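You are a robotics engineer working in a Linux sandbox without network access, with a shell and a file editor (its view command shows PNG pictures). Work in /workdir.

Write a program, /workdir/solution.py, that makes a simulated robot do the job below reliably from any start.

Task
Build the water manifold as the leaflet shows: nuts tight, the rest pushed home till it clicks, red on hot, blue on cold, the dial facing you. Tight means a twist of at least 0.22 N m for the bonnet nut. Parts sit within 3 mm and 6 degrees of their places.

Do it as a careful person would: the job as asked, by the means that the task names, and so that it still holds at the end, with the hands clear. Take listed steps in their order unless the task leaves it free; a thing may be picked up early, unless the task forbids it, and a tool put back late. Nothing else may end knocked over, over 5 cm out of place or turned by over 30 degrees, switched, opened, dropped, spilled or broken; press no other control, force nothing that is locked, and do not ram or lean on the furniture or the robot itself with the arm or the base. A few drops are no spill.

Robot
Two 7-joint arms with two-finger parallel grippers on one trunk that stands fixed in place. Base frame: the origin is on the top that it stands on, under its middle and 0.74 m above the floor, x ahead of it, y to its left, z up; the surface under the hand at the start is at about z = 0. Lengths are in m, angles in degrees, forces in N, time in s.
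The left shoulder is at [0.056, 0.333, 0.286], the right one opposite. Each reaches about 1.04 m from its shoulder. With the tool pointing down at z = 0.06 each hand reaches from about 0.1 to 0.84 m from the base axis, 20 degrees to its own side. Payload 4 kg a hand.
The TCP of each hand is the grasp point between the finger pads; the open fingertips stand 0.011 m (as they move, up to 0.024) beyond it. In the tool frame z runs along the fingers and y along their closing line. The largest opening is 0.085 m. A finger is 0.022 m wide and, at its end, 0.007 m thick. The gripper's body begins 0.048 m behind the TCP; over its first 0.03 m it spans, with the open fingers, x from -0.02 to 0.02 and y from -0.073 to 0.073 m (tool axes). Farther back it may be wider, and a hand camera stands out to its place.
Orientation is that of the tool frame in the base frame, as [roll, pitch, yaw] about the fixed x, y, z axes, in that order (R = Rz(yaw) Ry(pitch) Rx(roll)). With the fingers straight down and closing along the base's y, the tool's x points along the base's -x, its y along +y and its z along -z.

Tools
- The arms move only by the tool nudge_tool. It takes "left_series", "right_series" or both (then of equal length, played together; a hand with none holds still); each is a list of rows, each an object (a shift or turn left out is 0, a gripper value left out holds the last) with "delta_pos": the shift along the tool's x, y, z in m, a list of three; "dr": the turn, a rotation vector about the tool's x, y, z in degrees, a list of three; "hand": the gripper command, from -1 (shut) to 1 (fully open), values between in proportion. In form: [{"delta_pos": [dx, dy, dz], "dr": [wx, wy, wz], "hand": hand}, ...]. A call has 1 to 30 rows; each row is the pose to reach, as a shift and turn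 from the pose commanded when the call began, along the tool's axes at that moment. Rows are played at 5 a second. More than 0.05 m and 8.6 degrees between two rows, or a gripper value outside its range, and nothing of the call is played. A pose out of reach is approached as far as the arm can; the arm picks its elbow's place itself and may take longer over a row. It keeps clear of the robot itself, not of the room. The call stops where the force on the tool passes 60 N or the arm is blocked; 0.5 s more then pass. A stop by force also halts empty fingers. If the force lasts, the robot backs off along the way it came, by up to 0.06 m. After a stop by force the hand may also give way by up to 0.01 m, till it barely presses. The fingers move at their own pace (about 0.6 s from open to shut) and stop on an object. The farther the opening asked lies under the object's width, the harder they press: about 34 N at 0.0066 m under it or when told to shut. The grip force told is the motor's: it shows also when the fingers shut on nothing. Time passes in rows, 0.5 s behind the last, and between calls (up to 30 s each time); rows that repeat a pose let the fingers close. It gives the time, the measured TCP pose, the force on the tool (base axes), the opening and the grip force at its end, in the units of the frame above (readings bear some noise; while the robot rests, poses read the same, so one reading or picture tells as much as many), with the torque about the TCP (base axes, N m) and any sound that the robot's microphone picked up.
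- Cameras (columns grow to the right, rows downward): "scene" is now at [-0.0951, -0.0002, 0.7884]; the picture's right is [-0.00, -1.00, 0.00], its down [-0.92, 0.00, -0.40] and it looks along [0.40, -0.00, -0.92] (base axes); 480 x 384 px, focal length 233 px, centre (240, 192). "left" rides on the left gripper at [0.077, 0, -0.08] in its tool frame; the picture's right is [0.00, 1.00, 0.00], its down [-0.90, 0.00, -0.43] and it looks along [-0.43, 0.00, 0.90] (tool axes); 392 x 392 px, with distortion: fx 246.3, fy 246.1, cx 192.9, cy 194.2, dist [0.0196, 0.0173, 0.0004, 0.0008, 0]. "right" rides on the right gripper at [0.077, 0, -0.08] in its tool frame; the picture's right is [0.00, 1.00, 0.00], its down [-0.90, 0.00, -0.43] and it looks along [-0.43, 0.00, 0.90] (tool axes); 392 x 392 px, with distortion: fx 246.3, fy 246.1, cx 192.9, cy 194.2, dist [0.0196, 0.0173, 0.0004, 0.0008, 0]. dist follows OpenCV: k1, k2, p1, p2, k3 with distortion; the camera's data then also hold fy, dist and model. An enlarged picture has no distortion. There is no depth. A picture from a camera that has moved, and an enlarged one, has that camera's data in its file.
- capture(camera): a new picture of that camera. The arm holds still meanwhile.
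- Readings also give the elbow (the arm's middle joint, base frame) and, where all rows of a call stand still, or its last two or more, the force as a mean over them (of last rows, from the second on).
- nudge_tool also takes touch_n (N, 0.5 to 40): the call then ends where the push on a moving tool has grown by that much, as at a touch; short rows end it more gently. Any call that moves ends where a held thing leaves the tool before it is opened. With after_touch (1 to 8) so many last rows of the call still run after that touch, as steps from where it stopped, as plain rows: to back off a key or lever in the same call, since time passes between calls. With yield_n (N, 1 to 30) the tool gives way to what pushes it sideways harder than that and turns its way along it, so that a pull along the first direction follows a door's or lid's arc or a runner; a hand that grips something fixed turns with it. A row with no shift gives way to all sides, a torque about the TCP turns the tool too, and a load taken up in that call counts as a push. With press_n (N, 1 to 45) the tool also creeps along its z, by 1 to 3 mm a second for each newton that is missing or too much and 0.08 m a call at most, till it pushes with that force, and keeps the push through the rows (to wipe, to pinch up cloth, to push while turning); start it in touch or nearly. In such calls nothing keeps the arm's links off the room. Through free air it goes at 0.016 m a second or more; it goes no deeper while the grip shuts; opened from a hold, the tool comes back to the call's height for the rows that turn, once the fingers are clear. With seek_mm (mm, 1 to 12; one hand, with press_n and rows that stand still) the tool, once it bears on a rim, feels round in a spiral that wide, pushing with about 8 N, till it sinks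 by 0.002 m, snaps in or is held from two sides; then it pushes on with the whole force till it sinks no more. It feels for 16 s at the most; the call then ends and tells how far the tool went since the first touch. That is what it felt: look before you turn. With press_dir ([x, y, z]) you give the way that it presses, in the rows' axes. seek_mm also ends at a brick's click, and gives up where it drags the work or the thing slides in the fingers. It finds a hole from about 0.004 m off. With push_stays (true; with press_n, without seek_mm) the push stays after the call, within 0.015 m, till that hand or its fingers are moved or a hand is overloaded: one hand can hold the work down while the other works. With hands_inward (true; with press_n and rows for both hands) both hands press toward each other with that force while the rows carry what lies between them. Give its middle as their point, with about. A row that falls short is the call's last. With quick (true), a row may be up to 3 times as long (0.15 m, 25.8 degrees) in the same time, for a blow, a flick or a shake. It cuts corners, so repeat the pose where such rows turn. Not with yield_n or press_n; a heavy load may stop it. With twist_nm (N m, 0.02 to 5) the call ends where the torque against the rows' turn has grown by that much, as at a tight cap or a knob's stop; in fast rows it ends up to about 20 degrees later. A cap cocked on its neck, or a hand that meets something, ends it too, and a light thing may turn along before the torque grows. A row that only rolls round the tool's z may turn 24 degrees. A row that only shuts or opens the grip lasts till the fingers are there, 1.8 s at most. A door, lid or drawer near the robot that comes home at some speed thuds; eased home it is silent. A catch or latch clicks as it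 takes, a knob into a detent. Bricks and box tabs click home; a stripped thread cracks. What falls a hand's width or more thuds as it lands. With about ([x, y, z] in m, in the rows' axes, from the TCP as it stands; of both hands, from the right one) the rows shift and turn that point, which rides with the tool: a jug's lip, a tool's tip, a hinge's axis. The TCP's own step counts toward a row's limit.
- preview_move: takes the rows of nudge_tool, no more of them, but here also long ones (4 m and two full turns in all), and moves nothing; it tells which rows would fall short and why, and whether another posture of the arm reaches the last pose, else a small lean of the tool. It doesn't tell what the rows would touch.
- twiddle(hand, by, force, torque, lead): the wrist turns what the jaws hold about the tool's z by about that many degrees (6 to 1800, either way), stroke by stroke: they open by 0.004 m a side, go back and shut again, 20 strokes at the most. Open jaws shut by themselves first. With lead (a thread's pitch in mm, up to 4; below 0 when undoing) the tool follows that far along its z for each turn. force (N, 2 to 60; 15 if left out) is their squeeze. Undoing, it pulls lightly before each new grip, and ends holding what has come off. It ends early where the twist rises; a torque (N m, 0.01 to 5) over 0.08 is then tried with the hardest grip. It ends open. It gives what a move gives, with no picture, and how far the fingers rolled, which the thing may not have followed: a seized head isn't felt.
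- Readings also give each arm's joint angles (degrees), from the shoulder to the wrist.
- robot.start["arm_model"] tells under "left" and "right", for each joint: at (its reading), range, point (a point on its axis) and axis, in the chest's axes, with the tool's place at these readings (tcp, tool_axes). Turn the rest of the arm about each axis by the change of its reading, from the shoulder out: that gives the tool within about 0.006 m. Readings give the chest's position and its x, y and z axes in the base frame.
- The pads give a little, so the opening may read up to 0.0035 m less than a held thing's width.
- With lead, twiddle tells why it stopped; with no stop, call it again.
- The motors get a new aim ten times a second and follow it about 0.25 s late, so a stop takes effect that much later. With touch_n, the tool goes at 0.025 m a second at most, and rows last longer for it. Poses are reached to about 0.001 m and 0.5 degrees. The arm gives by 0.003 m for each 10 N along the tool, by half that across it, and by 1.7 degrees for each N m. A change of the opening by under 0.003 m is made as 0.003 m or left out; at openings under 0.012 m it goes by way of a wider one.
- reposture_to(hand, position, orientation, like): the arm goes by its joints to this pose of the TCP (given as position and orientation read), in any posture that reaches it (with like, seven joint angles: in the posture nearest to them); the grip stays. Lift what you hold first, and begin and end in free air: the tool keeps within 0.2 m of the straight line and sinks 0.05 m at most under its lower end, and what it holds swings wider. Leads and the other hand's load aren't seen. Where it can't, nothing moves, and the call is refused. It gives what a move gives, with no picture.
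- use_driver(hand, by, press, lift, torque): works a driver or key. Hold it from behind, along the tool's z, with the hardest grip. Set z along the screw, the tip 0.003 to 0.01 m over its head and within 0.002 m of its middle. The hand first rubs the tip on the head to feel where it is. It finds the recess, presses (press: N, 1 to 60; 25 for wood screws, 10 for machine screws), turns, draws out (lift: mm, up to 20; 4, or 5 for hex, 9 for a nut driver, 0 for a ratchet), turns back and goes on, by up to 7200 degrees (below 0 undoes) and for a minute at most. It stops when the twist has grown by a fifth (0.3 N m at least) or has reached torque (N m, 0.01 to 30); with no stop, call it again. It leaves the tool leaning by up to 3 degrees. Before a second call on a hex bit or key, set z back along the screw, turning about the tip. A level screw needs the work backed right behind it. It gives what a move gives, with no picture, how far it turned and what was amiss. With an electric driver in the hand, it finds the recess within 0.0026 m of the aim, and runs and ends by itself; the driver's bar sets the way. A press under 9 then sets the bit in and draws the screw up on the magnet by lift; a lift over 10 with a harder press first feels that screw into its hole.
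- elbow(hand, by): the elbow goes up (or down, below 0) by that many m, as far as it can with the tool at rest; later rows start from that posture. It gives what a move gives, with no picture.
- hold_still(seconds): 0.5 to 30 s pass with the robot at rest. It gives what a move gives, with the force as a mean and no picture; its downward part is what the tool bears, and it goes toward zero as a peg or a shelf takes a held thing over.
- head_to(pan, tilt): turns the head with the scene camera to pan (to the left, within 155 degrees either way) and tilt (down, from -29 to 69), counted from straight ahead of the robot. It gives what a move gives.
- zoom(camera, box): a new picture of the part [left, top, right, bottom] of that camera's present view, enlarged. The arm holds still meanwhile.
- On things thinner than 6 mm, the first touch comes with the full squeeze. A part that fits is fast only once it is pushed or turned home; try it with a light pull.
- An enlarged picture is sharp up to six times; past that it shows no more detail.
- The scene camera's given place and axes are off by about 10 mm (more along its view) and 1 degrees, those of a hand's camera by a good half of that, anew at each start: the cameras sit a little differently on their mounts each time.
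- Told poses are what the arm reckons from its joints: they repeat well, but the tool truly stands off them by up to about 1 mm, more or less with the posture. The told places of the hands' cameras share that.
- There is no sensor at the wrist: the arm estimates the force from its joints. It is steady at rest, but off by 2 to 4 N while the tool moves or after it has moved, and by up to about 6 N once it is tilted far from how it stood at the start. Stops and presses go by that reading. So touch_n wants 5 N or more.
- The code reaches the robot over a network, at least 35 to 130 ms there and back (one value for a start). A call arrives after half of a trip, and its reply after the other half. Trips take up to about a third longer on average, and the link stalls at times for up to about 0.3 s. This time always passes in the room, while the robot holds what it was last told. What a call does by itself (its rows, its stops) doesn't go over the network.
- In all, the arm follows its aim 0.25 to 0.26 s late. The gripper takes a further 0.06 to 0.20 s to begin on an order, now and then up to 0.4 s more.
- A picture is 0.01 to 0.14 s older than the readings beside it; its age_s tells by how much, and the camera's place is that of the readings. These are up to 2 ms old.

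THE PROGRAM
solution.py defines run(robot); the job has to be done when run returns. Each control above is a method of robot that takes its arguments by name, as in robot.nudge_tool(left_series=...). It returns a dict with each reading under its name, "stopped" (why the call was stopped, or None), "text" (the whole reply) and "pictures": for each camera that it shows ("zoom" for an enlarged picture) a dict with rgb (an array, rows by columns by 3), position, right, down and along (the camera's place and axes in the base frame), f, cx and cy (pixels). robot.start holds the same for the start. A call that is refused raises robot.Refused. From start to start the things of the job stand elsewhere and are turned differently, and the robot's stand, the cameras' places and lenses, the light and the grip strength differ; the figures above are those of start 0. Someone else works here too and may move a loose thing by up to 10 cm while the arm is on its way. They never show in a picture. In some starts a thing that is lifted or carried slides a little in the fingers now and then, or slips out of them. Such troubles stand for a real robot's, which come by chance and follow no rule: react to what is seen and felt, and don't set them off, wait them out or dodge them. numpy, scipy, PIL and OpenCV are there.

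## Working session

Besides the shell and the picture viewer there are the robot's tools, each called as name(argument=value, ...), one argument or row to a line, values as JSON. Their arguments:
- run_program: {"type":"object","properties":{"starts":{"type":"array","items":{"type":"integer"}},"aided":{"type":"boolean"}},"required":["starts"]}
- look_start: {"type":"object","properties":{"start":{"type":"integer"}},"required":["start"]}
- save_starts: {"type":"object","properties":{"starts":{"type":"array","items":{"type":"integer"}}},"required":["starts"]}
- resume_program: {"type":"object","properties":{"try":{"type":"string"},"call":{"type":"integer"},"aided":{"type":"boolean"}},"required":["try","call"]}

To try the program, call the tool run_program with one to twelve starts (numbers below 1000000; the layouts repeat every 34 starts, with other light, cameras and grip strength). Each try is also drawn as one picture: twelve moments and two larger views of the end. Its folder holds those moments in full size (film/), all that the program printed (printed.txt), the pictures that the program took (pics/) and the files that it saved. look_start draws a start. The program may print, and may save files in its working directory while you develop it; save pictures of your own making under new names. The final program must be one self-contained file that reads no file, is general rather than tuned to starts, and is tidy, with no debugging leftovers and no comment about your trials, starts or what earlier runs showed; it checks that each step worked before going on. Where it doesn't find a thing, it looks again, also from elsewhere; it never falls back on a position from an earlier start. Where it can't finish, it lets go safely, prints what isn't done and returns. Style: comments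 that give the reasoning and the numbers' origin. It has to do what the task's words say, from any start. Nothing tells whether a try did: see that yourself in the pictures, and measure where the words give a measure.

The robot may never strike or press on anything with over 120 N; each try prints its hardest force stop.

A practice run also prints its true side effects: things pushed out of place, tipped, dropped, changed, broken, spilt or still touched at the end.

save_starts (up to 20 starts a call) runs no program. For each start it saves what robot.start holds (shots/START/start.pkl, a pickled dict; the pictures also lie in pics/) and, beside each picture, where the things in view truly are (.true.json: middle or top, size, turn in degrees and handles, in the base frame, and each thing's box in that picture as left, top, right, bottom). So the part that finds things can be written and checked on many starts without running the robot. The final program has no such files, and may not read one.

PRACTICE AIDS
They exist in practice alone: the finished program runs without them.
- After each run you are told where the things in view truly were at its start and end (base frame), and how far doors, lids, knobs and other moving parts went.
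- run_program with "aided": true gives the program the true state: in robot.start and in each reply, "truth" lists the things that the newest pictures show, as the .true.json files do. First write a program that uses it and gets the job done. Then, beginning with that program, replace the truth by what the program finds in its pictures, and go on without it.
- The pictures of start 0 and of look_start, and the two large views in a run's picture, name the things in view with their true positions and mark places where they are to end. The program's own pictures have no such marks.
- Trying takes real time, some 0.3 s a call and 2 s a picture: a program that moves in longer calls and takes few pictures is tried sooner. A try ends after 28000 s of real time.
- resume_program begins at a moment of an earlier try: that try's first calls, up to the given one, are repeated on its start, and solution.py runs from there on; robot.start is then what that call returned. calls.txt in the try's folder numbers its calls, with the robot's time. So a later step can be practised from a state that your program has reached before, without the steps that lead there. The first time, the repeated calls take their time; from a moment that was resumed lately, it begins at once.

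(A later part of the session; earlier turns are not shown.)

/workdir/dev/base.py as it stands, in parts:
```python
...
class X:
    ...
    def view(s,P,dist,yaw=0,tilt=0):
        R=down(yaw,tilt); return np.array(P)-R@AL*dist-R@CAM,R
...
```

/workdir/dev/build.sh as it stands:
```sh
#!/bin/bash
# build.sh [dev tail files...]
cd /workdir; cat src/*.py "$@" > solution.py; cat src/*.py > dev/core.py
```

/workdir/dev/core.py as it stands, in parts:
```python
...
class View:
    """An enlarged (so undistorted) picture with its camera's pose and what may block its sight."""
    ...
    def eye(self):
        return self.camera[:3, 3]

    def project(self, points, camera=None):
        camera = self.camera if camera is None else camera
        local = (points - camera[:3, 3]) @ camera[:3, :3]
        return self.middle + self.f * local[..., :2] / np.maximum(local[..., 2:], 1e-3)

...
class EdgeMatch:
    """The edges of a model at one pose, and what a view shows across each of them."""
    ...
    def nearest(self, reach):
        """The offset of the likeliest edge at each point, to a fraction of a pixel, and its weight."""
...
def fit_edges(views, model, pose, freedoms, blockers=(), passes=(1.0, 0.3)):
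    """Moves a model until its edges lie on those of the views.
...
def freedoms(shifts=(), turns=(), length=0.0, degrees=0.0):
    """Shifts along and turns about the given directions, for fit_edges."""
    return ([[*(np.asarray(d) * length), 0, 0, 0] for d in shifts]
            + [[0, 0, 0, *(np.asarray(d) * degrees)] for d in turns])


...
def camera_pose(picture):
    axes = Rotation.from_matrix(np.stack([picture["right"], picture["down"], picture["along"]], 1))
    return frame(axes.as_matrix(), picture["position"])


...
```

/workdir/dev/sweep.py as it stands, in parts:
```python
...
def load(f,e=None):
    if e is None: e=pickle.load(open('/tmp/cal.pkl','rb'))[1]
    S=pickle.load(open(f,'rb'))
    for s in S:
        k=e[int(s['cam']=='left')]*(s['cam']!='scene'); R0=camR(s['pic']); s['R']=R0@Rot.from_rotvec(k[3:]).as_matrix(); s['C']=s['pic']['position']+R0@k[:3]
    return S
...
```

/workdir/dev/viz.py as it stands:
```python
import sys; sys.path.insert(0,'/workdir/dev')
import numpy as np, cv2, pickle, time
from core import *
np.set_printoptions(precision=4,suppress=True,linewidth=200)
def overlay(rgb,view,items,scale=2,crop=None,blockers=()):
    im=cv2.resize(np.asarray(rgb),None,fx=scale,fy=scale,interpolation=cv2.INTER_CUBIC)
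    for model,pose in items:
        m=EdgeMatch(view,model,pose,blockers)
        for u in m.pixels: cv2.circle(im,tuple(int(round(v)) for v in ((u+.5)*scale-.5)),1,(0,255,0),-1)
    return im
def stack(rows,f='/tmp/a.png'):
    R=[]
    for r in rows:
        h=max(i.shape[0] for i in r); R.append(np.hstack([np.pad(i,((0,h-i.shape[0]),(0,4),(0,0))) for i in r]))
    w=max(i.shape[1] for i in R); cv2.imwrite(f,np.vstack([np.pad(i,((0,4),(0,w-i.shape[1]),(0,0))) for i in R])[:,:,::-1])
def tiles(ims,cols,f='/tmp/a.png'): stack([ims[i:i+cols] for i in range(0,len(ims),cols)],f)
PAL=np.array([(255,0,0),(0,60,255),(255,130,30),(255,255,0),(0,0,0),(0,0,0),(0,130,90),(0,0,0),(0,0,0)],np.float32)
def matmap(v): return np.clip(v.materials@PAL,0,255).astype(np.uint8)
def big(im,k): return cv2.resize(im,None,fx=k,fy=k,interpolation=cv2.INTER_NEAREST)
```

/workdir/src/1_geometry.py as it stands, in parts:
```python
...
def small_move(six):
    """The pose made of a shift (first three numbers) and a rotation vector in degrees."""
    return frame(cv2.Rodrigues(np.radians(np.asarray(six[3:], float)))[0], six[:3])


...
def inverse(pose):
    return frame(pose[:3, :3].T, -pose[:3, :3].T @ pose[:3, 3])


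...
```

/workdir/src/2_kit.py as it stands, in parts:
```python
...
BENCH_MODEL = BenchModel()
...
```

```bash
cd /workdir; head -62 runs/016_start0/printed.txt
```

```text
[0.3665 0.0389 0.    ]
  swing left [-26.  12. -48.  61.  18.  66. 116.] [ 1.  0.  1. -1.  0.  1. -0.] 5.0 None
  swing left [  0. -12.   0.  35.   0.  35.  90.] [ 1.  0.  1.  0. -0. -0.  0.] 2.9 None
  swing right [  0. -12.   0.  35.   0.  35.  90.] [2. 0. 1. 0. 1. 0. 0.] 4.2 None
head 0.7660151720046997 [ 0.3796  0.0416 -0.0186]
  swing left [ 19.  -1.   0.  75.  -0.  44. 116.] [-6.  0. -5. -0. -1. -0.  1.] 2.8 None
  swing left [ 39.  11.  -0. 115.   0.  54. 142.] [-4.  0. -5. -0.  1.  0. -1.] 2.6 None
  swing left [ 80.  21.   0. 116.  36.  45.  74.] [-2.  0. -3. -0.  1.  1. -1.] 4.5 None
  swing left [48. 22. -0. 99.  0. 59. 62.] [-1. -0. -1. -0.  0. -0. -0.] 2.9 None
  swing left [ 41.   5.   0. 124.  12.  39. -39.] [ 1. -0.  1.  0.  0. -0.  0.] 6.3 None
  swing left [  25.   10.   -0.  116.    0.   54. -115.] [ 2. -0.  2.  0. -0. -0.  0.] 4.9 None
left 5 0.14 [ 0.3752  0.0447 -0.0002] [-0.0923  0.0112  0.1265] [-8.2074 -2.6764  2.65  ] [0.3786 0.3145 0.0616]
  swing left [  13.   -1.    1.   76.   -0.   44. -102.] [ 5. -0.  6.  0.  0.  0. -0.] 3.2 None
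  swing left [  0. -12.   0.  35.   0.  35. -90.] [-0.  0.  0. -1. -1.  1.  0.] 2.6 None
  swing right [ 25.   3.   1.  70.   0.  46. 110.] [-9.  0. -9. -0.  1. -0. -0.] 2.4 None
  swing right [ 48.  18.   0. 106.  -0.  57. 131.] [-2.  0. -3.  0.  1. -0. -1.] 2.5 None
  swing right [83. 30.  0. 99. 32. 52. 77.] [ 0. -0.  1.  0. -0. -0.  1.] 3.9 None
  swing right [56. 30.  0. 86.  0. 64. 54.] [ 1.  0.  2. -0. -2.  0.  1.] 2.8 None
  swing right [ 53.  13.   0. 114.  15.  43. -53.] [ 1.  0.  1. -0. -1.  0.  1.] 6.7 None
  swing right [  38.   16.   -0.  109.    0.   56. -128.] [ 0.  0.  1. -0. -0.  0.  1.] 4.9 None
right 5 0.13 [ 0.3748  0.0452 -0.0004] [-0.0399 -0.0007 -0.0527] [ 6.2193  2.6987 -0.2193] [-0.0545 -0.1987 -0.0478]
  swing right [  20.    2.    0.   73.   -0.   46. -109.] [ 6.  0.  7. -0. -1.  1.  1.] 2.9 None
  swing right [  0. -12.   0.  35.   0.  35. -90.] [ 0.  0.  1. -0. -1.  0.  1.] 2.4 None
  swing left [-15.  12.   0.  72.  -1.  50. -45.] [ 0. -0.  1.  0. -0. -0.  1.] 3.7 None
  swing left [-29.  35.  -0. 110.  -1.  65.  -1.] [-0. -0. -0.  0.  0. -0.  0.] 3.0 None
  swing left [ 29.  27.  -0. 131.   0.  52.   0.] [-1. -0. -1.  0.  1. -0. -1.] 3.5 None
  swing left [ 14.  32.   0. 113. -24.  60. -28.] [-0. -0.  0.  0.  0. -0.  0.] 2.4 None
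  swing left [ -4.  31.   0. 119. -15.  59. -15.] [-0. -0.  0.  0. -0. -0.  1.] 1.6 None
  swing left [ -4.  27.   0. 118. -15.  64. -17.] [ 0. -0.  1.  0.  0.  0.  0.] 1.2 None
  swing left [ 28.  34.  -0. 101.   6.  67.  15.] [-0. -0. -0.  0.  0. -0. -0.] 2.3 None
  swing left [60. 42. -0. 85. 27. 71. 47.] [-1.  0. -1. -0.  1.  1. -0.] 2.4 None
  swing left [60. 44. -0. 86. 28. 68. 45.] [ 0.  0.  0. -0. -0.  0.  0.] 0.9 None
  swing left [  0. -12.   0.  35.   0.  35.  90.] [ 2.  0.  1. -1.  1.  0. -0.] 5.8 None
  swing right [ 28.  21.   0.  48. -17.  52.   9.] [-1. -0. -3.  1.  2. -1. -1.] 5.7 None
  swing right [ 56.  55.   0.  62. -32.  69. 107.] [-1. -0. -1.  0.  1. -1. -0.] 5.7 None
  swing right [ 57.  49.  -0.  56. -31.  78. 101.] [-1.  0. -2. -0.  1. -0. -1.] 1.4 None
  swing right [ 23.  37.  -0.  75. -15.  70.  55.] [-0. -0. -0.  0.  0. -0.  0.] 3.0 None
  swing right [-10.  24.  -0.  94.   0.  61.  10.] [ 0.  0.  1. -0. -0.  0.  1.] 3.1 None
  swing right [-10.  32.   0. 102.   0.  47.  10.] [ 0.  0.  1. -0. -0.  0.  1.] 1.5 None
  swing right [-14.  39.  -0. 103.   8.  68.   9.] [-0. -0.  0. -0. -0. -0.  1.] 1.9 None
  swing right [-14.  27.  -0.  94.   7.  88.  12.] [ 0. -0.  0.  0.  0. -0.  0.] 2.0 None
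  swing right [ 25.  43.  -0.  63. -11.  87. -40.] [-1.  0. -1. -0.  1.  0. -1.] 3.4 None
  swing right [ 66.  60.  -0.  31. -30.  86. -95.] [-0.  0. -2. -1.  2.  0. -0.] 3.5 None
  swing right [ 66.  64.  -0.  45. -32.  71. -85.] [-0.  0. -0. -1.  0.  0.  0.] 1.6 None
  swing right [ 66.  62.  -0.  40. -31.  78. -89.] [-0. -0. -0.  0.  0. -0.  0.] 1.2 None
  swing right [ 38.  42.  -0.  79. -10.  72. -38.] [-0.  0.  0. -0. -0.  0.  0.] 3.4 None
  swing right [ 10.  23.   0. 119.  11.  67.  13.] [-0. -0.  0.  0.  0. -0.  0.] 3.3 None
  swing right [ 10.  29.  -0. 122.  12.  58.  11.] [ 0. -0.  0.  0.  0. -0. -0.] 1.2 None
real 53.21435189247131 17
```

```bash
cd /workdir; sed -i "/if control=='reposture_to': print/d" dev/collect.py; dev/build.sh dev/collect.py
```

```text
(no output)
```

run_program(
  starts=[1,2,4,5,8,10,12,14,15,16],
  aided=true,
)

```text
start 1: the program ran to its end; ended at 150 s after 69 calls; force stops 0; side effects: none; picture: runs/017_start1/film.png
truly, at the start (base frame, m): valve cartridge middle [0.231, -0.072, 0.026], turned 88.0 degrees; valve cartridge middle [0.461, 0.175, 0.026], turned -40.0 degrees; valve cartridge middle [0.386, -0.292, 0.026], turned 140.0 degrees; bonnet nut middle [0.327, 0.165, 0.008], turned 168.0 degrees; red valve wheel middle [0.178, -0.028, 0.01], turned -81.0 degrees; red pipe stub middle [0.188, -0.307, 0.016], turned -90.0 degrees; bonnet nut middle [0.396, 0.087, 0.008], turned -135.0 degrees; red valve wheel middle [0.035, -0.171, 0.01], turned -3.0 degrees; red pipe stub middle [0.188, 0.099, 0.016], turned -90.0 degrees; blue valve wheel middle [0.252, 0.252, 0.01], turned -180.0 degrees; blue pipe stub middle [0.188, -0.351, 0.016], turned -90.0 degrees; bonnet nut middle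 [0.209, -0.22, 0.008], turned -75.0 degrees; blue pipe stub middle [0.188, 0.143, 0.016], turned -90.0 degrees; hammer arrester middle [0.354, 0.362, 0.013], turned 64.0 degrees; hammer arrester middle [0.047, -0.471, 0.013], turned 127.0 degrees; pressure gauge middle [0.278, -0.572, 0.011], turned -134.0 degrees
truly, at the end (base frame, m): valve cartridge middle [0.461, 0.175, 0.026], turned -40.0 degrees; bonnet nut middle [0.327, 0.165, 0.008], turned 168.0 degrees; red valve wheel middle [0.178, -0.028, 0.01], turned -81.0 degrees; red pipe stub middle [0.188, -0.307, 0.016], turned -90.0 degrees; bonnet nut middle [0.396, 0.087, 0.008], turned -135.0 degrees; red valve wheel middle [0.035, -0.171, 0.01], turned -3.0 degrees; red pipe stub middle [0.188, 0.099, 0.016], turned -90.0 degrees; bonnet nut middle [0.183, -0.429, 0.008], turned -80.0 degrees; blue valve wheel middle [0.252, 0.252, 0.01], turned -180.0 degrees; blue pipe stub middle [0.188, -0.351, 0.016], turned -90.0 degrees; bonnet nut middle [0.209, -0.22, 0.008], turned -75.0 degrees; blue pipe stub middle [0.188, 0.143, 0.016], turned -90.0 degrees; hammer arrester middle [0.354, 0.362, 0.013], turned 64.0 degrees; hammer arrester middle [0.047, -0.471, 0.013], turned 127.0 degrees; manifold leaflet middle [0.57, -0.114, 0.133], turned -87.0 degrees
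[ 0.3161 -0.088   0.    ]
head 0.798488438129425 [ 0.3251 -0.0898 -0.0162]
left 5 0.26 [ 0.3251 -0.1047  0.0004] [-0.0321 -0.0381  0.1998] [-3.8841 -5.9626 -6.4132] [-0.3662  0.3639  0.1063]
right 5 0.15 [ 0.3244 -0.105   0.0009] [ 0.0341 -0.134   0.1638] [ 1.6019  2.5049 -7.4385] [-0.4533  0.1875 -0.1275]
real 70.91470098495483 19

start 2: the program ran to its end; ended at 144 s after 70 calls; force stops 0; side effects: none; picture: runs/017_start2/film.png
truly, at the start (base frame, m): valve cartridge middle [0.33, 0.283, 0.026], turned -175.0 degrees; valve cartridge middle [0.097, 0.219, 0.026], turned 66.0 degrees; valve cartridge middle [0.255, -0.307, 0.026], turned -150.0 degrees; bonnet nut middle [0.235, 0.282, 0.008], turned 177.0 degrees; red valve wheel middle [0.16, -0.05, 0.01], turned 115.0 degrees; red pipe stub middle [0.238, -0.357, 0.016], turned -90.0 degrees; bonnet nut middle [0.423, 0.345, 0.008], turned -40.0 degrees; red valve wheel middle [0.16, -0.203, 0.01], turned 98.0 degrees; red pipe stub middle [0.238, 0.049, 0.016], turned -90.0 degrees; blue valve wheel middle [0.174, 0.237, 0.01], turned -111.0 degrees; blue pipe stub middle [0.238, -0.401, 0.016], turned -90.0 degrees; bonnet nut middle [0.49, -0.395, 0.008], turned 173.0 degrees; blue valve wheel middle [0.38, -0.601, 0.01], turned -77.0 degrees; blue pipe stub middle [0.238, 0.093, 0.016], turned -90.0 degrees; hammer arrester middle [0.245, 0.149, 0.013], turned -90.0 degrees; hammer arrester middle [0.027, -0.43, 0.013], turned -107.0 degrees
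truly, at the end (base frame, m): valve cartridge middle [0.33, 0.283, 0.026], turned -175.0 degrees; valve cartridge middle [0.097, 0.219, 0.026], turned 66.0 degrees; valve cartridge middle [0.255, -0.307, 0.026], turned -150.0 degrees; bonnet nut middle [0.235, 0.282, 0.008], turned 177.0 degrees; red valve wheel middle [0.16, -0.05, 0.01], turned 115.0 degrees; red pipe stub middle [0.238, -0.357, 0.016], turned -90.0 degrees; bonnet nut middle [0.423, 0.345, 0.008], turned -40.0 degrees; red valve wheel middle [0.16, -0.203, 0.01], turned 98.0 degrees; red pipe stub middle [0.238, 0.049, 0.016], turned -90.0 degrees; bonnet nut middle [0.184, -0.66, 0.008], turned -81.0 degrees; blue valve wheel middle [0.174, 0.237, 0.01], turned -111.0 degrees; blue pipe stub middle [0.238, -0.401, 0.016], turned -90.0 degrees; blue valve wheel middle [0.38, -0.601, 0.01], turned -77.0 degrees; blue pipe stub middle [0.238, 0.093, 0.016], turned -90.0 degrees; hammer arrester middle [0.245, 0.149, 0.013], turned -90.0 degrees; hammer arrester middle [0.027, -0.43, 0.013], turned -107.0 degrees
[ 0.3824 -0.1427  0.    ]
head 0.7406424880027771 [ 0.3834 -0.1421 -0.0051]
left 5 0.27 [ 0.3746 -0.1546  0.0005] [-0.0144 -0.0345 -0.0187] [ 1.6748 -4.5491 -5.8779] [ 0.3034  0.2138 -0.0922]
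right 5 0.17 [ 0.3752 -0.1535  0.0005] [ 0.0615 -0.1594  0.1741] [ 2.255  -3.2936 -1.7281] [-0.2924  0.8691 -0.1524]
real 67.45064377784729 18

start 4: the program ran to its end; ended at 199 s after 83 calls; force stops 0; side effects: none; picture: runs/017_start4/film.png
truly, at the start (base frame, m): valve cartridge middle [0.114, 0.231, 0.026], turned 179.0 degrees; valve cartridge middle [0.204, 0.063, 0.026], turned 148.0 degrees; valve cartridge middle [0.699, -0.19, 0.026], turned -153.0 degrees; valve cartridge middle [0.577, -0.299, 0.026], turned -18.0 degrees; bonnet nut middle [0.158, -0.129, 0.008], turned -45.0 degrees; red valve wheel middle [-0.042, 0.105, 0.01], turned -32.0 degrees; red pipe stub middle [0.421, -0.367, 0.016], turned -45.0 degrees; bonnet nut middle [0.27, 0.21, 0.008], turned -150.0 degrees; red valve wheel middle [0.453, -0.542, 0.01], turned 100.0 degrees; red pipe stub middle [0.134, -0.08, 0.016], turned -45.0 degrees; bonnet nut middle [0.568, -0.21, 0.008], turned 19.0 degrees; blue valve wheel middle [0.071, 0.075, 0.01], turned -45.0 degrees; blue pipe stub middle [0.452, -0.398, 0.016], turned -45.0 degrees; bonnet nut middle [0.214, -0.302, 0.008], turned -122.0 degrees; blue valve wheel middle [0.708, -0.29, 0.01], turned 128.0 degrees; blue pipe stub middle [0.103, -0.049, 0.016], turned -45.0 degrees
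truly, at the end (base frame, m): valve cartridge middle [0.114, 0.231, 0.026], turned 179.0 degrees; valve cartridge middle [0.204, 0.063, 0.026], turned 148.0 degrees; valve cartridge middle [0.699, -0.19, 0.026], turned -153.0 degrees; valve cartridge middle [0.577, -0.299, 0.026], turned -18.0 degrees; bonnet nut middle [0.158, -0.129, 0.008], turned -45.0 degrees; red valve wheel middle [-0.042, 0.105, 0.01], turned -32.0 degrees; red pipe stub middle [0.421, -0.367, 0.016], turned -45.0 degrees; bonnet nut middle [0.27, 0.21, 0.008], turned -150.0 degrees; red valve wheel middle [0.453, -0.542, 0.01], turned 100.0 degrees; red pipe stub middle [0.134, -0.08, 0.016], turned -45.0 degrees; bonnet nut middle [0.568, -0.21, 0.008], turned 19.0 degrees; blue valve wheel middle [0.071, 0.075, 0.01], turned -45.0 degrees; blue pipe stub middle [0.452, -0.398, 0.016], turned -45.0 degrees; bonnet nut middle [0.214, -0.302, 0.008], turned -122.0 degrees; blue valve wheel middle [0.708, -0.29, 0.01], turned 128.0 degrees; blue pipe stub middle [0.103, -0.049, 0.016], turned -45.0 degrees
[ 0.3967 -0.1394  0.    ]
head 0.8469424843788147 [ 0.3812 -0.135   0.0246]
left 5 0.12 [ 0.375  -0.1276  0.0006] [-0.0651 -0.1025 45.0815] [ 6.4745 -7.2179  4.929 ] [ 0.7111  0.0221 -0.4055]
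right 5 0.14 [ 0.3747 -0.1273  0.0002] [ 0.0153 -0.0849 44.9017] [-0.4581 -1.2224  4.9277] [ 0.2805 -0.0358 -0.0958]
real 83.93444442749023 16

start 5: the program ran to its end; ended at 147 s after 67 calls; force stops 0; side effects: none; picture: runs/017_start5/film.png
truly, at the start (base frame, m): valve cartridge middle [0.439, 0.325, 0.026], turned 176.0 degrees; valve cartridge middle [0.449, 0.001, 0.026], turned -6.0 degrees; valve cartridge middle [0.442, -0.167, 0.026], turned -34.0 degrees; valve cartridge middle [0.098, -0.046, 0.026], turned -82.0 degrees; bonnet nut middle [0.199, 0.098, 0.008], turned 174.0 degrees; red valve wheel middle [0.091, 0.24, 0.01], turned 66.0 degrees; red pipe stub middle [0.238, -0.157, 0.016], turned -90.0 degrees; bonnet nut middle [0.453, 0.273, 0.008], turned -3.0 degrees; red valve wheel middle [0.201, -0.254, 0.01], turned 67.0 degrees; red pipe stub middle [0.238, 0.249, 0.016], turned -90.0 degrees; bonnet nut middle [0.254, 0.04, 0.008], turned -95.0 degrees; blue valve wheel middle [0.175, 0.369, 0.01], turned -153.0 degrees; blue pipe stub middle [0.238, -0.201, 0.016], turned -90.0 degrees; bonnet nut middle [0.263, -0.079, 0.008], turned 151.0 degrees; blue valve wheel middle [0.148, 0.012, 0.01], turned 154.0 degrees; blue pipe stub middle [0.238, 0.293, 0.016], turned -90.0 degrees
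truly, at the end (base frame, m): valve cartridge middle [0.439, 0.325, 0.026], turned 176.0 degrees; valve cartridge middle [0.442, -0.167, 0.026], turned -34.0 degrees; valve cartridge middle [0.098, -0.046, 0.026], turned -82.0 degrees; bonnet nut middle [0.199, 0.098, 0.008], turned 174.0 degrees; red valve wheel middle [0.091, 0.24, 0.01], turned 66.0 degrees; red pipe stub middle [0.238, -0.157, 0.016], turned -90.0 degrees; bonnet nut middle [0.453, 0.273, 0.008], turned -3.0 degrees; red valve wheel middle [0.201, -0.254, 0.01], turned 67.0 degrees; red pipe stub middle [0.238, 0.249, 0.016], turned -90.0 degrees; bonnet nut middle [0.254, 0.04, 0.008], turned -95.0 degrees; blue valve wheel middle [0.175, 0.369, 0.01], turned -153.0 degrees; blue pipe stub middle [0.238, -0.201, 0.016], turned -90.0 degrees; bonnet nut middle [0.263, -0.079, 0.008], turned 151.0 degrees; blue valve wheel middle [0.148, 0.012, 0.01], turned 154.0 degrees; blue pipe stub middle [0.238, 0.293, 0.016], turned -90.0 degrees; hammer arrester middle [0.277, 0.401, 0.013], turned 45.0 degrees
[0.361  0.0214 0.    ]
head 0.7263625264167786 [0.3612 0.0219 0.0007]
left 5 0.15 [0.3749 0.0455 0.0007] [ 0.0062 -0.0323  0.0685] [-7.4448 -5.0014  8.7881] [-0.0049 -0.2825 -0.5017]
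right 5 0.24 [0.3749 0.0452 0.0009] [ 0.0071 -0.024  -0.0094] [5.2697 2.3588 2.7601] [-0.4919 -0.0329  0.5983]
real 68.6096568107605 16

start 8: the program ran to its end; ended at 154 s after 70 calls; force stops 0; side effects: none; picture: runs/017_start8/film.png
truly, at the start (base frame, m): valve cartridge middle [0.32, 0.322, 0.026], turned -164.0 degrees; valve cartridge middle [0.328, -0.233, 0.026], turned -56.0 degrees; valve cartridge middle [0.467, -0.042, 0.026], turned -137.0 degrees; bonnet nut middle [0.576, 0.393, 0.008], turned 164.0 degrees; red valve wheel middle [0.17, 0.371, 0.01], turned 89.0 degrees; red pipe stub middle [0.238, -0.157, 0.016], turned -90.0 degrees; bonnet nut middle [0.453, 0.287, 0.008], turned 103.0 degrees; red valve wheel middle [0.167, -0.339, 0.01], turned 13.0 degrees; red pipe stub middle [0.238, 0.249, 0.016], turned -90.0 degrees; bonnet nut middle [0.236, -0.025, 0.008], turned 129.0 degrees; blue valve wheel middle [0.042, 0.177, 0.01], turned -136.0 degrees; blue pipe stub middle [0.238, -0.201, 0.016], turned -90.0 degrees; bonnet nut middle [0.489, -0.226, 0.008], turned -101.0 degrees; blue valve wheel middle [0.254, -0.355, 0.01], turned -147.0 degrees; blue pipe stub middle [0.238, 0.293, 0.016], turned -90.0 degrees; hammer arrester middle [0.458, 0.175, 0.013], turned -16.0 degrees
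truly, at the end (base frame, m): valve cartridge middle [0.168, 0.484, 0.026], turned -16.0 degrees; valve cartridge middle [0.32, 0.322, 0.026], turned -164.0 degrees; valve cartridge middle [0.328, -0.233, 0.026], turned -56.0 degrees; bonnet nut middle [0.576, 0.393, 0.008], turned 164.0 degrees; red valve wheel middle [0.17, 0.371, 0.01], turned 89.0 degrees; red pipe stub middle [0.238, -0.157, 0.016], turned -90.0 degrees; bonnet nut middle [0.453, 0.287, 0.008], turned 103.0 degrees; red valve wheel middle [0.167, -0.339, 0.01], turned 13.0 degrees; red pipe stub middle [0.238, 0.249, 0.016], turned -90.0 degrees; bonnet nut middle [0.236, -0.025, 0.008], turned 129.0 degrees; blue valve wheel middle [0.042, 0.177, 0.01], turned -136.0 degrees; blue pipe stub middle [0.238, -0.201, 0.016], turned -90.0 degrees; bonnet nut middle [0.489, -0.226, 0.008], turned -101.0 degrees; blue valve wheel middle [0.254, -0.355, 0.01], turned -147.0 degrees; blue pipe stub middle [0.238, 0.293, 0.016], turned -90.0 degrees; hammer arrester middle [0.458, 0.175, 0.013], turned -16.0 degrees
[0.3869 0.0237 0.    ]
head 0.7445579171180725 [0.3876 0.0254 0.0008]
left 5 0.17 [0.3755 0.0457 0.0002] [-0.0614 -0.1093  0.2135] [-0.3923 -2.5717 -7.6975] [ 0.5683 -0.2504 -0.2611]
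right 5 0.16 [ 0.3747  0.0451 -0.0001] [ 0.0106 -0.0878 -0.0799] [-2.3709  1.7652 -0.673 ] [-0.0078  1.0403 -0.4322]
real 65.69522500038147 17

start 10: the program ran to its end; ended at 162 s after 72 calls; force stops 0; side effects: none; picture: runs/017_start10/film.png
truly, at the start (base frame, m): valve cartridge middle [0.495, 0.023, 0.026], turned 121.0 degrees; valve cartridge middle [0.142, 0.255, 0.026], turned 24.0 degrees; valve cartridge middle [0.446, -0.218, 0.026], turned -124.0 degrees; valve cartridge middle [0.145, -0.362, 0.026], turned -126.0 degrees; bonnet nut middle [0.487, 0.198, 0.008], turned -23.0 degrees; red valve wheel middle [0.378, 0.212, 0.01], turned 21.0 degrees; red pipe stub middle [0.238, -0.257, 0.016], turned -90.0 degrees; bonnet nut middle [0.282, 0.413, 0.008], turned 75.0 degrees; red valve wheel middle [0.234, -0.077, 0.01], turned -119.0 degrees; red pipe stub middle [0.238, 0.149, 0.016], turned -90.0 degrees; bonnet nut middle [0.512, -0.494, 0.008], turned -27.0 degrees; blue valve wheel middle [0.189, 0.409, 0.01], turned -133.0 degrees; blue pipe stub middle [0.238, -0.301, 0.016], turned -90.0 degrees; bonnet nut middle [0.557, -0.337, 0.008], turned 104.0 degrees; blue valve wheel middle [0.219, -0.435, 0.01], turned -126.0 degrees; blue pipe stub middle [0.238, 0.193, 0.016], turned -90.0 degrees
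truly, at the end (base frame, m): valve cartridge middle [0.495, 0.023, 0.026], turned 121.0 degrees; valve cartridge middle [0.142, 0.255, 0.026], turned 24.0 degrees; valve cartridge middle [0.145, -0.362, 0.026], turned -126.0 degrees; bonnet nut middle [0.487, 0.198, 0.008], turned -23.0 degrees; red valve wheel middle [0.378, 0.212, 0.01], turned 21.0 degrees; red pipe stub middle [0.238, -0.257, 0.016], turned -90.0 degrees; bonnet nut middle [0.282, 0.413, 0.008], turned 75.0 degrees; red valve wheel middle [0.234, -0.077, 0.01], turned -119.0 degrees; red pipe stub middle [0.238, 0.149, 0.016], turned -90.0 degrees; blue valve wheel middle [0.189, 0.409, 0.01], turned -133.0 degrees; blue pipe stub middle [0.238, -0.301, 0.016], turned -90.0 degrees; blue valve wheel middle [0.219, -0.435, 0.01], turned -126.0 degrees; blue pipe stub middle [0.238, 0.193, 0.016], turned -90.0 degrees; hammer arrester middle [0.266, 0.068, 0.013], turned 157.0 degrees; hammer arrester middle [0.484, -0.099, 0.013], turned 28.0 degrees; pressure gauge middle [0.258, -0.192, 0.011], turned -59.0 degrees
[ 0.3945 -0.0411  0.    ]
head 0.7403792142868042 [ 0.3903 -0.0388  0.008 ]
left 5 0.19 [ 0.3746 -0.0556  0.0003] [ 0.0215 -0.026  -0.1687] [-4.3526 -5.1419  0.4638] [-0.1104 -0.5861  0.0595]
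right 5 0.29 [ 0.3745 -0.0546 -0.    ] [ 0.1756 -0.0241  0.0351] [-1.5221  4.5065  6.67  ] [-0.3959 -0.0098  0.2854]
real 74.35566020011902 16

start 12: the program ran to its end; ended at 138 s after 64 calls; force stops 0; side effects: none; picture: runs/017_start12/film.png
truly, at the start (base frame, m): valve cartridge middle [0.154, 0.212, 0.026], turned 124.0 degrees; valve cartridge middle [0.235, 0.617, 0.026], turned 29.0 degrees; valve cartridge middle [0.076, -0.052, 0.026], turned 125.0 degrees; valve cartridge middle [0.517, -0.109, 0.026], turned 62.0 degrees; bonnet nut middle [0.487, 0.28, 0.008], turned 73.0 degrees; red valve wheel middle [0.071, 0.174, 0.01], turned 70.0 degrees; red pipe stub middle [0.238, -0.057, 0.016], turned -90.0 degrees; red valve wheel middle [0.318, -0.263, 0.01], turned 28.0 degrees; red pipe stub middle [0.238, 0.349, 0.016], turned -90.0 degrees; bonnet nut middle [0.253, 0.231, 0.008], turned -164.0 degrees; blue pipe stub middle [0.238, -0.101, 0.016], turned -90.0 degrees; bonnet nut middle [0.227, 0.1, 0.008], turned -21.0 degrees; blue valve wheel middle [0.117, -0.182, 0.01], turned 77.0 degrees; blue pipe stub middle [0.238, 0.393, 0.016], turned -90.0 degrees; hammer arrester middle [0.293, 0.492, 0.013], turned 142.0 degrees; hammer arrester middle [0.595, -0.229, 0.013], turned 22.0 degrees
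truly, at the end (base frame, m): valve cartridge middle [0.154, 0.212, 0.026], turned 124.0 degrees; valve cartridge middle [0.235, 0.617, 0.026], turned 29.0 degrees; valve cartridge middle [0.076, -0.052, 0.026], turned 125.0 degrees; bonnet nut middle [0.487, 0.28, 0.008], turned 73.0 degrees; red valve wheel middle [0.071, 0.174, 0.01], turned 70.0 degrees; red pipe stub middle [0.238, -0.057, 0.016], turned -90.0 degrees; bonnet nut middle [0.207, 0.556, 0.008], turned -151.0 degrees; red pipe stub middle [0.238, 0.349, 0.016], turned -90.0 degrees; bonnet nut middle [0.253, 0.231, 0.008], turned -164.0 degrees; blue valve wheel middle [0.073, 0.472, 0.01], turned -85.0 degrees; blue pipe stub middle [0.238, -0.101, 0.016], turned -90.0 degrees; bonnet nut middle [0.227, 0.1, 0.008], turned -21.0 degrees; blue valve wheel middle [0.117, -0.182, 0.01], turned 77.0 degrees; blue pipe stub middle [0.238, 0.393, 0.016], turned -90.0 degrees; hammer arrester middle [0.293, 0.492, 0.013], turned 142.0 degrees; hammer arrester middle [0.595, -0.229, 0.013], turned 22.0 degrees
[0.3801 0.124  0.    ]
head 0.7753145694732666 [0.3766 0.124  0.0078]
left 5 0.3 [0.3754 0.1451 0.0007] [-0.0501 -0.1358  0.2812] [-0.6073  2.2571  0.8183] [ 0.5292  0.2598 -0.2822]
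right 5 0.15 [ 0.3753  0.145  -0.0002] [ 0.0948 -0.1553 -0.2624] [ 3.9462  8.5606 -3.6298] [ 0.308  -0.2795  0.1356]
real 64.38571357727051 18

start 14: the program ran to its end; ended at 167 s after 71 calls; force stops 0; side effects: none; picture: runs/017_start14/film.png
truly, at the start (base frame, m): valve cartridge middle [0.622, 0.156, 0.026], turned 53.0 degrees; valve cartridge middle [0.508, -0.16, 0.026], turned 73.0 degrees; bonnet nut middle [0.458, -0.094, 0.008], turned -78.0 degrees; red valve wheel middle [0.055, 0.223, 0.01], turned 48.0 degrees; red pipe stub middle [0.238, -0.307, 0.016], turned -90.0 degrees; bonnet nut middle [0.263, 0.046, 0.008], turned 109.0 degrees; red valve wheel middle [0.401, -0.611, 0.01], turned 82.0 degrees; red pipe stub middle [0.238, 0.099, 0.016], turned -90.0 degrees; bonnet nut middle [0.279, -0.442, 0.008], turned -176.0 degrees; blue valve wheel middle [0.253, 0.218, 0.01], turned -69.0 degrees; blue pipe stub middle [0.238, -0.351, 0.016], turned -90.0 degrees; bonnet nut middle [0.498, -0.495, 0.008], turned -109.0 degrees; blue pipe stub middle [0.238, 0.143, 0.016], turned -90.0 degrees; hammer arrester middle [0.184, -0.089, 0.013], turned 103.0 degrees; hammer arrester middle [0.468, -0.26, 0.013], turned 124.0 degrees; pressure gauge middle [0.599, -0.474, 0.011], turned -40.0 degrees
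truly, at the end (base frame, m): valve cartridge middle [0.201, 0.043, 0.026], turned -68.0 degrees; valve cartridge middle [0.622, 0.156, 0.026], turned 53.0 degrees; valve cartridge middle [0.229, -0.613, 0.026], turned 21.0 degrees; valve cartridge middle [0.508, -0.16, 0.026], turned 73.0 degrees; bonnet nut middle [0.458, -0.094, 0.008], turned -78.0 degrees; red valve wheel middle [0.055, 0.223, 0.01], turned 48.0 degrees; red pipe stub middle [0.238, -0.307, 0.016], turned -90.0 degrees; bonnet nut middle [0.263, 0.046, 0.008], turned 109.0 degrees; red pipe stub middle [0.238, 0.099, 0.016], turned -90.0 degrees; blue valve wheel middle [0.253, 0.218, 0.01], turned -69.0 degrees; blue pipe stub middle [0.238, -0.351, 0.016], turned -90.0 degrees; blue pipe stub middle [0.238, 0.143, 0.016], turned -90.0 degrees; hammer arrester middle [0.184, -0.089, 0.013], turned 103.0 degrees; hammer arrester middle [0.468, -0.26, 0.013], turned 124.0 degrees; manifold leaflet middle [0.639, -0.105, 0.133], turned -90.0 degrees
[ 0.388  -0.1166  0.    ]
head 0.7846341729164124 [ 0.3927 -0.1173 -0.0063]
left 5 0.24 [ 0.3753 -0.1047  0.0013] [-0.0109 -0.0444  0.0248] [ 5.2096  3.3458 -1.864 ] [ 0.332  -0.1189 -0.2064]
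right 5 0.3 [ 0.3749 -0.1043  0.0012] [ 0.0345 -0.0712  0.0695] [ 2.7085  0.4764 -0.5795] [-0.578   0.0402 -0.0211]
real 72.97856974601746 19

start 15: the program ran to its end; ended at 152 s after 66 calls; force stops 0; side effects: none; picture: runs/017_start15/film.png
truly, at the start (base frame, m): valve cartridge middle [0.452, 0.335, 0.026], turned 128.0 degrees; valve cartridge middle [0.241, 0.175, 0.026], turned 23.0 degrees; valve cartridge middle [0.474, -0.115, 0.026], turned 64.0 degrees; bonnet nut middle [0.634, 0.106, 0.008], turned 78.0 degrees; red valve wheel middle [0.151, 0.265, 0.01], turned 17.0 degrees; red pipe stub middle [0.238, -0.357, 0.016], turned -90.0 degrees; bonnet nut middle [0.221, -0.002, 0.008], turned -89.0 degrees; red valve wheel middle [0.241, -0.302, 0.01], turned -128.0 degrees; red pipe stub middle [0.238, 0.049, 0.016], turned -90.0 degrees; bonnet nut middle [0.127, -0.071, 0.008], turned -29.0 degrees; blue valve wheel middle [0.207, -0.12, 0.01], turned 120.0 degrees; blue pipe stub middle [0.238, -0.401, 0.016], turned -90.0 degrees; bonnet nut middle [0.525, -0.469, 0.008], turned -26.0 degrees; blue valve wheel middle [0.405, -0.592, 0.01], turned 175.0 degrees; blue pipe stub middle [0.238, 0.093, 0.016], turned -90.0 degrees; hammer arrester middle [0.391, 0.296, 0.013], turned -118.0 degrees
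truly, at the end (base frame, m): valve cartridge middle [0.452, 0.335, 0.026], turned 128.0 degrees; valve cartridge middle [0.241, 0.175, 0.026], turned 23.0 degrees; valve cartridge middle [0.474, -0.115, 0.026], turned 64.0 degrees; valve cartridge middle [0.293, -0.634, 0.026], turned 63.0 degrees; bonnet nut middle [0.634, 0.106, 0.008], turned 78.0 degrees; red valve wheel middle [0.151, 0.265, 0.01], turned 17.0 degrees; red pipe stub middle [0.238, -0.357, 0.016], turned -90.0 degrees; bonnet nut middle [0.221, -0.002, 0.008], turned -89.0 degrees; red valve wheel middle [0.241, -0.302, 0.01], turned -128.0 degrees; red pipe stub middle [0.238, 0.049, 0.016], turned -90.0 degrees; bonnet nut middle [0.127, -0.071, 0.008], turned -29.0 degrees; blue valve wheel middle [0.207, -0.12, 0.01], turned 120.0 degrees; blue pipe stub middle [0.238, -0.401, 0.016], turned -90.0 degrees; bonnet nut middle [0.525, -0.469, 0.008], turned -26.0 degrees; blue valve wheel middle [0.405, -0.592, 0.01], turned 175.0 degrees; blue pipe stub middle [0.238, 0.093, 0.016], turned -90.0 degrees
[ 0.3602 -0.1607  0.    ]
head 0.7664716243743896 [ 0.3687 -0.1624 -0.0134]
left 5 0.2 [ 0.374  -0.1534  0.0025] [0.0788 0.1115 0.1845] [-2.5796  3.3402 -7.7849] [0.6376 0.4619 0.0802]
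right 5 0.3 [ 0.3752 -0.1544  0.0012] [ 0.0716 -0.0833  0.2778] [ 1.4054 -4.9616  5.2064] [-0.2804  0.2416  0.1731]
real 70.36526894569397 17

start 16: the program ran to its end; ended at 186 s after 81 calls; force stops 0; side effects: none; picture: runs/017_start16/film.png
truly, at the start (base frame, m): valve cartridge middle [0.202, 0.594, 0.026], turned -79.0 degrees; valve cartridge middle [0.225, -0.334, 0.01], turned 156.0 degrees; valve cartridge middle [0.326, -0.175, 0.026], turned -138.0 degrees; bonnet nut middle [0.303, 0.452, 0.008], turned -39.0 degrees; red valve wheel middle [0.25, 0.191, 0.01], turned 107.0 degrees; red pipe stub middle [0.238, -0.057, 0.016], turned -90.0 degrees; bonnet nut middle [0.269, 0.27, 0.008], turned 154.0 degrees; red valve wheel middle [0.174, 0.076, 0.01], turned 62.0 degrees; red pipe stub middle [0.238, 0.349, 0.016], turned -90.0 degrees; bonnet nut middle [0.464, 0.038, 0.008], turned 36.0 degrees; blue valve wheel middle [0.47, 0.226, 0.01], turned -70.0 degrees; blue pipe stub middle [0.238, -0.101, 0.016], turned -90.0 degrees; bonnet nut middle [0.095, 0.069, 0.008], turned -110.0 degrees; blue valve wheel middle [0.126, -0.082, 0.01], turned -2.0 degrees; blue pipe stub middle [0.238, 0.393, 0.016], turned -90.0 degrees; hammer arrester middle [0.361, 0.648, 0.013], turned 166.0 degrees
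truly, at the end (base frame, m): valve cartridge middle [0.202, 0.594, 0.026], turned -79.0 degrees; valve cartridge middle [0.065, 0.244, 0.026], turned -162.0 degrees; valve cartridge middle [0.225, -0.334, 0.01], turned 156.0 degrees; valve cartridge middle [0.326, -0.175, 0.026], turned -138.0 degrees; bonnet nut middle [0.303, 0.452, 0.008], turned -39.0 degrees; red valve wheel middle [0.25, 0.191, 0.01], turned 107.0 degrees; red pipe stub middle [0.238, -0.057, 0.016], turned -90.0 degrees; bonnet nut middle [0.269, 0.27, 0.008], turned 154.0 degrees; red valve wheel middle [0.174, 0.076, 0.01], turned 62.0 degrees; red pipe stub middle [0.238, 0.349, 0.016], turned -90.0 degrees; bonnet nut middle [0.464, 0.038, 0.008], turned 36.0 degrees; blue valve wheel middle [0.47, 0.226, 0.01], turned -70.0 degrees; blue pipe stub middle [0.238, -0.101, 0.016], turned -90.0 degrees; bonnet nut middle [0.095, 0.069, 0.008], turned -110.0 degrees; blue valve wheel middle [0.126, -0.082, 0.01], turned -2.0 degrees; blue pipe stub middle [0.238, 0.393, 0.016], turned -90.0 degrees
[0.3965 0.1563 0.    ]
head 0.7580597996711731 [0.3903 0.1561 0.0123]
left 5 0.28 [0.3756 0.1452 0.0044] [-0.0016 -0.1664 -0.134 ] [ 1.8039  4.7565 -4.785 ] [0.2824 0.0031 0.8406]
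right 5 0.23 [ 0.3758  0.1453 -0.0003] [ 0.0743 -0.1646 -0.1548] [ 4.6678  4.4475 16.0467] [ 0.1601  0.0715 -0.426 ]
real 77.00993871688843 17
```

```bash
cd /workdir; mkdir -p data; for d in runs/016_start0 runs/017_start*; do cp $d/data.pkl data/${d##*start}.pkl; done; cat > /tmp/t.py <<'E'
import sys; sys.path.insert(0,"/workdir/dev")
from viz import *
for n in (0,1,2,4,5,8,10,12,14,15,16):
    D=pickle.load(open(f'data/{n}.pkl','rb'))
    for k,side in enumerate(('left','right')):
        B=D['bench'][k]; M=[];info=[]
        for d in D['views']:
            if d['cam']!=side or d['tag']!='cal': continue
            v=View(d['pic'],d['camera'],d['cast'],d['blockers']); v.told=camera_pose(d['pic'])
            p,q,_=fit_edges([v],BENCH_MODEL,np.eye(4),freedoms((X,Y,Z),(X,Y,Z),0.003,0.4))
            m=EdgeMatch(v,BENCH_MODEL,p,()); M.append((m,*m.nearest(2))); info.append((round(q,2),(p[:3,3]*1000).round(1).tolist()))
        doubts=np.array([0.02,0.02,0.003,0.1,0.1,2,0.006,0.006,0.006,0.6,0.6,0.6,0.02,5,5])
        out=[]
        for free in (0,1):
            def mis(a):
                x=a*doubts; b=B@small_move(x[:6]); c=small_move(x[6:12]); r=[a]
                for m,o,w in M:
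                    u=m.view.project(m.points,inverse(b)@m.view.told@c); u=m.view.middle+(u-m.view.middle)*(1+x[12]*free)
                    r.append((((u-m.pixels)*m.normals).sum(1)-o)*w)
                return np.concatenate(r)
            a=least_squares(mis,np.zeros(15)).x; r=least_squares(mis,a,loss='soft_l1',f_scale=.7); x=r.x*doubts
            out.append(f"z {(B[2,3]+x[2])*1000:.1f} m {(x[6:9]*1000).round(1)} f {x[12]*100:.2f}% res {np.median(abs(r.fun)):.2f}")
        print(n,side,' | '.join(out), round(D['start']['pictures'][side]['f'],1))
        if n in(15,16): print('    ',info)
E
python3 /tmp/t.py
```

```text
0 left z -0.3 m [-8.2 -2.7  2.7] f 0.00% res 0.14 | z -0.1 m [-8.2 -2.5  3.5] f -0.38% res 0.13 246.3
0 right z -0.4 m [ 6.2  2.7 -0.2] f 0.00% res 0.13 | z -0.4 m [ 6.2  2.7 -0.3] f 0.03% res 0.13 246.3
1 left z 0.3 m [-3.8 -6.  -6.3] f 0.00% res 0.25 | z 0.3 m [-3.8 -6.  -6.2] f -0.02% res 0.25 246.3
1 right z 1.2 m [ 1.6  2.6 -7.8] f 0.00% res 0.15 | z 1.2 m [ 1.6  2.5 -8.2] f 0.17% res 0.16 246.3
2 left z 0.6 m [ 1.7 -4.5 -6. ] f 0.00% res 0.27 | z 0.5 m [ 1.7 -4.6 -6.4] f 0.18% res 0.26 246.3
2 right z 0.6 m [ 2.2 -3.2 -1.9] f 0.00% res 0.16 | z 0.6 m [ 2.2 -3.2 -1.9] f 0.00% res 0.16 246.3
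4 left z 0.6 m [ 6.5 -7.2  4.9] f 0.00% res 0.12 | z 0.5 m [ 6.5 -7.2  4.9] f 0.02% res 0.12 246.3
4 right z 0.3 m [-0.5 -1.2  4.9] f 0.00% res 0.14 | z 0.2 m [-0.5 -1.3  4.6] f 0.13% res 0.14 246.3
5 left z 0.7 m [-7.4 -5.   8.8] f 0.00% res 0.15 | z 0.7 m [-7.4 -5.   8.8] f -0.05% res 0.14 246.3
5 right z 1.1 m [5.3 2.4 2.6] f 0.00% res 0.26 | z 1.0 m [5.4 2.2 1.8] f 0.37% res 0.25 246.3
8 left z 0.3 m [-0.4 -2.6 -7.7] f 0.00% res 0.18 | z 0.3 m [-0.4 -2.7 -8. ] f 0.12% res 0.18 246.3
8 right z -0.1 m [-2.4  1.8 -0.7] f 0.00% res 0.16 | z -0.0 m [-2.4  1.9 -0. ] f -0.30% res 0.16 246.3
10 left z 0.3 m [-4.3 -5.2  0.4] f 0.00% res 0.19 | z 0.3 m [-4.3 -5.2  0.2] f 0.12% res 0.19 246.3
10 right z -0.0 m [-1.6  4.5  6.7] f 0.00% res 0.27 | z -0.1 m [-1.6  4.4  6.3] f 0.18% res 0.27 246.3
12 left z 1.0 m [-0.5  2.4  0.5] f 0.00% res 0.29 | z 0.5 m [-0.8  1.6 -2.4] f 1.40% res 0.28 246.3
12 right z -0.3 m [ 4.   8.6 -3.5] f 0.00% res 0.15 | z -0.4 m [ 4.   8.5 -3.7] f 0.07% res 0.15 246.3
14 left z 1.1 m [ 5.2  3.4 -1.8] f 0.00% res 0.21 | z 1.1 m [ 5.2  3.4 -1.6] f -0.09% res 0.22 246.3
14 right z 1.4 m [ 2.5  0.5 -0.9] f 0.00% res 0.30 | z 1.4 m [ 2.6  0.2 -2.3] f 0.64% res 0.31 246.3
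15 left z 2.7 m [-2.6  3.4 -7.9] f 0.00% res 0.21 | z 2.7 m [-2.6  3.5 -7.5] f -0.18% res 0.21 246.3
     [(0.91, [0.2, -0.1, -0.3]), (0.8, [-0.4, 0.6, 0.2]), (0.92, [-0.1, -0.6, 0.4]), (0.9, [0.0, 0.3, -0.1]), (0.87, [0.1, -0.2, 0.1])]
15 right z 1.6 m [ 1.3 -4.8  4.9] f 0.00% res 0.30 | z 1.5 m [ 1.3 -5.1  3.9] f 0.47% res 0.30 246.3
     [(0.86, [-0.0, 0.4, 0.1]), (0.88, [-0.1, 0.2, -0.4]), (0.89, [-0.0, -0.2, -0.5]), (0.86, [-0.2, -0.1, 0.2]), (0.84, [0.2, -0.2, 0.4])]
16 left z 5.0 m [ 1.9  5.  -5.4] f 0.00% res 0.28 | z 4.9 m [ 1.9  4.8 -6.3] f 0.42% res 0.27 246.3
     [(0.92, [0.2, 0.2, -0.5]), (0.87, [-0.5, -0.3, 0.5]), (0.9, [-0.0, 0.0, -0.3]), (0.9, [-0.2, 0.1, -0.3]), (0.86, [-0.0, 0.1, -0.1])]
16 right z -0.3 m [ 4.7  4.4 16.1] f 0.00% res 0.22 | z -0.2 m [ 4.6  4.6 16.7] f -0.32% res 0.23 246.3
     [(0.94, [0.3, -0.1, -0.3]), (0.9, [-0.7, 0.2, 0.7]), (0.92, [-0.1, 0.2, 0.1]), (0.91, [-0.0, -0.1, -0.5]), (0.92, [-0.0, -0.3, -0.2])]
```

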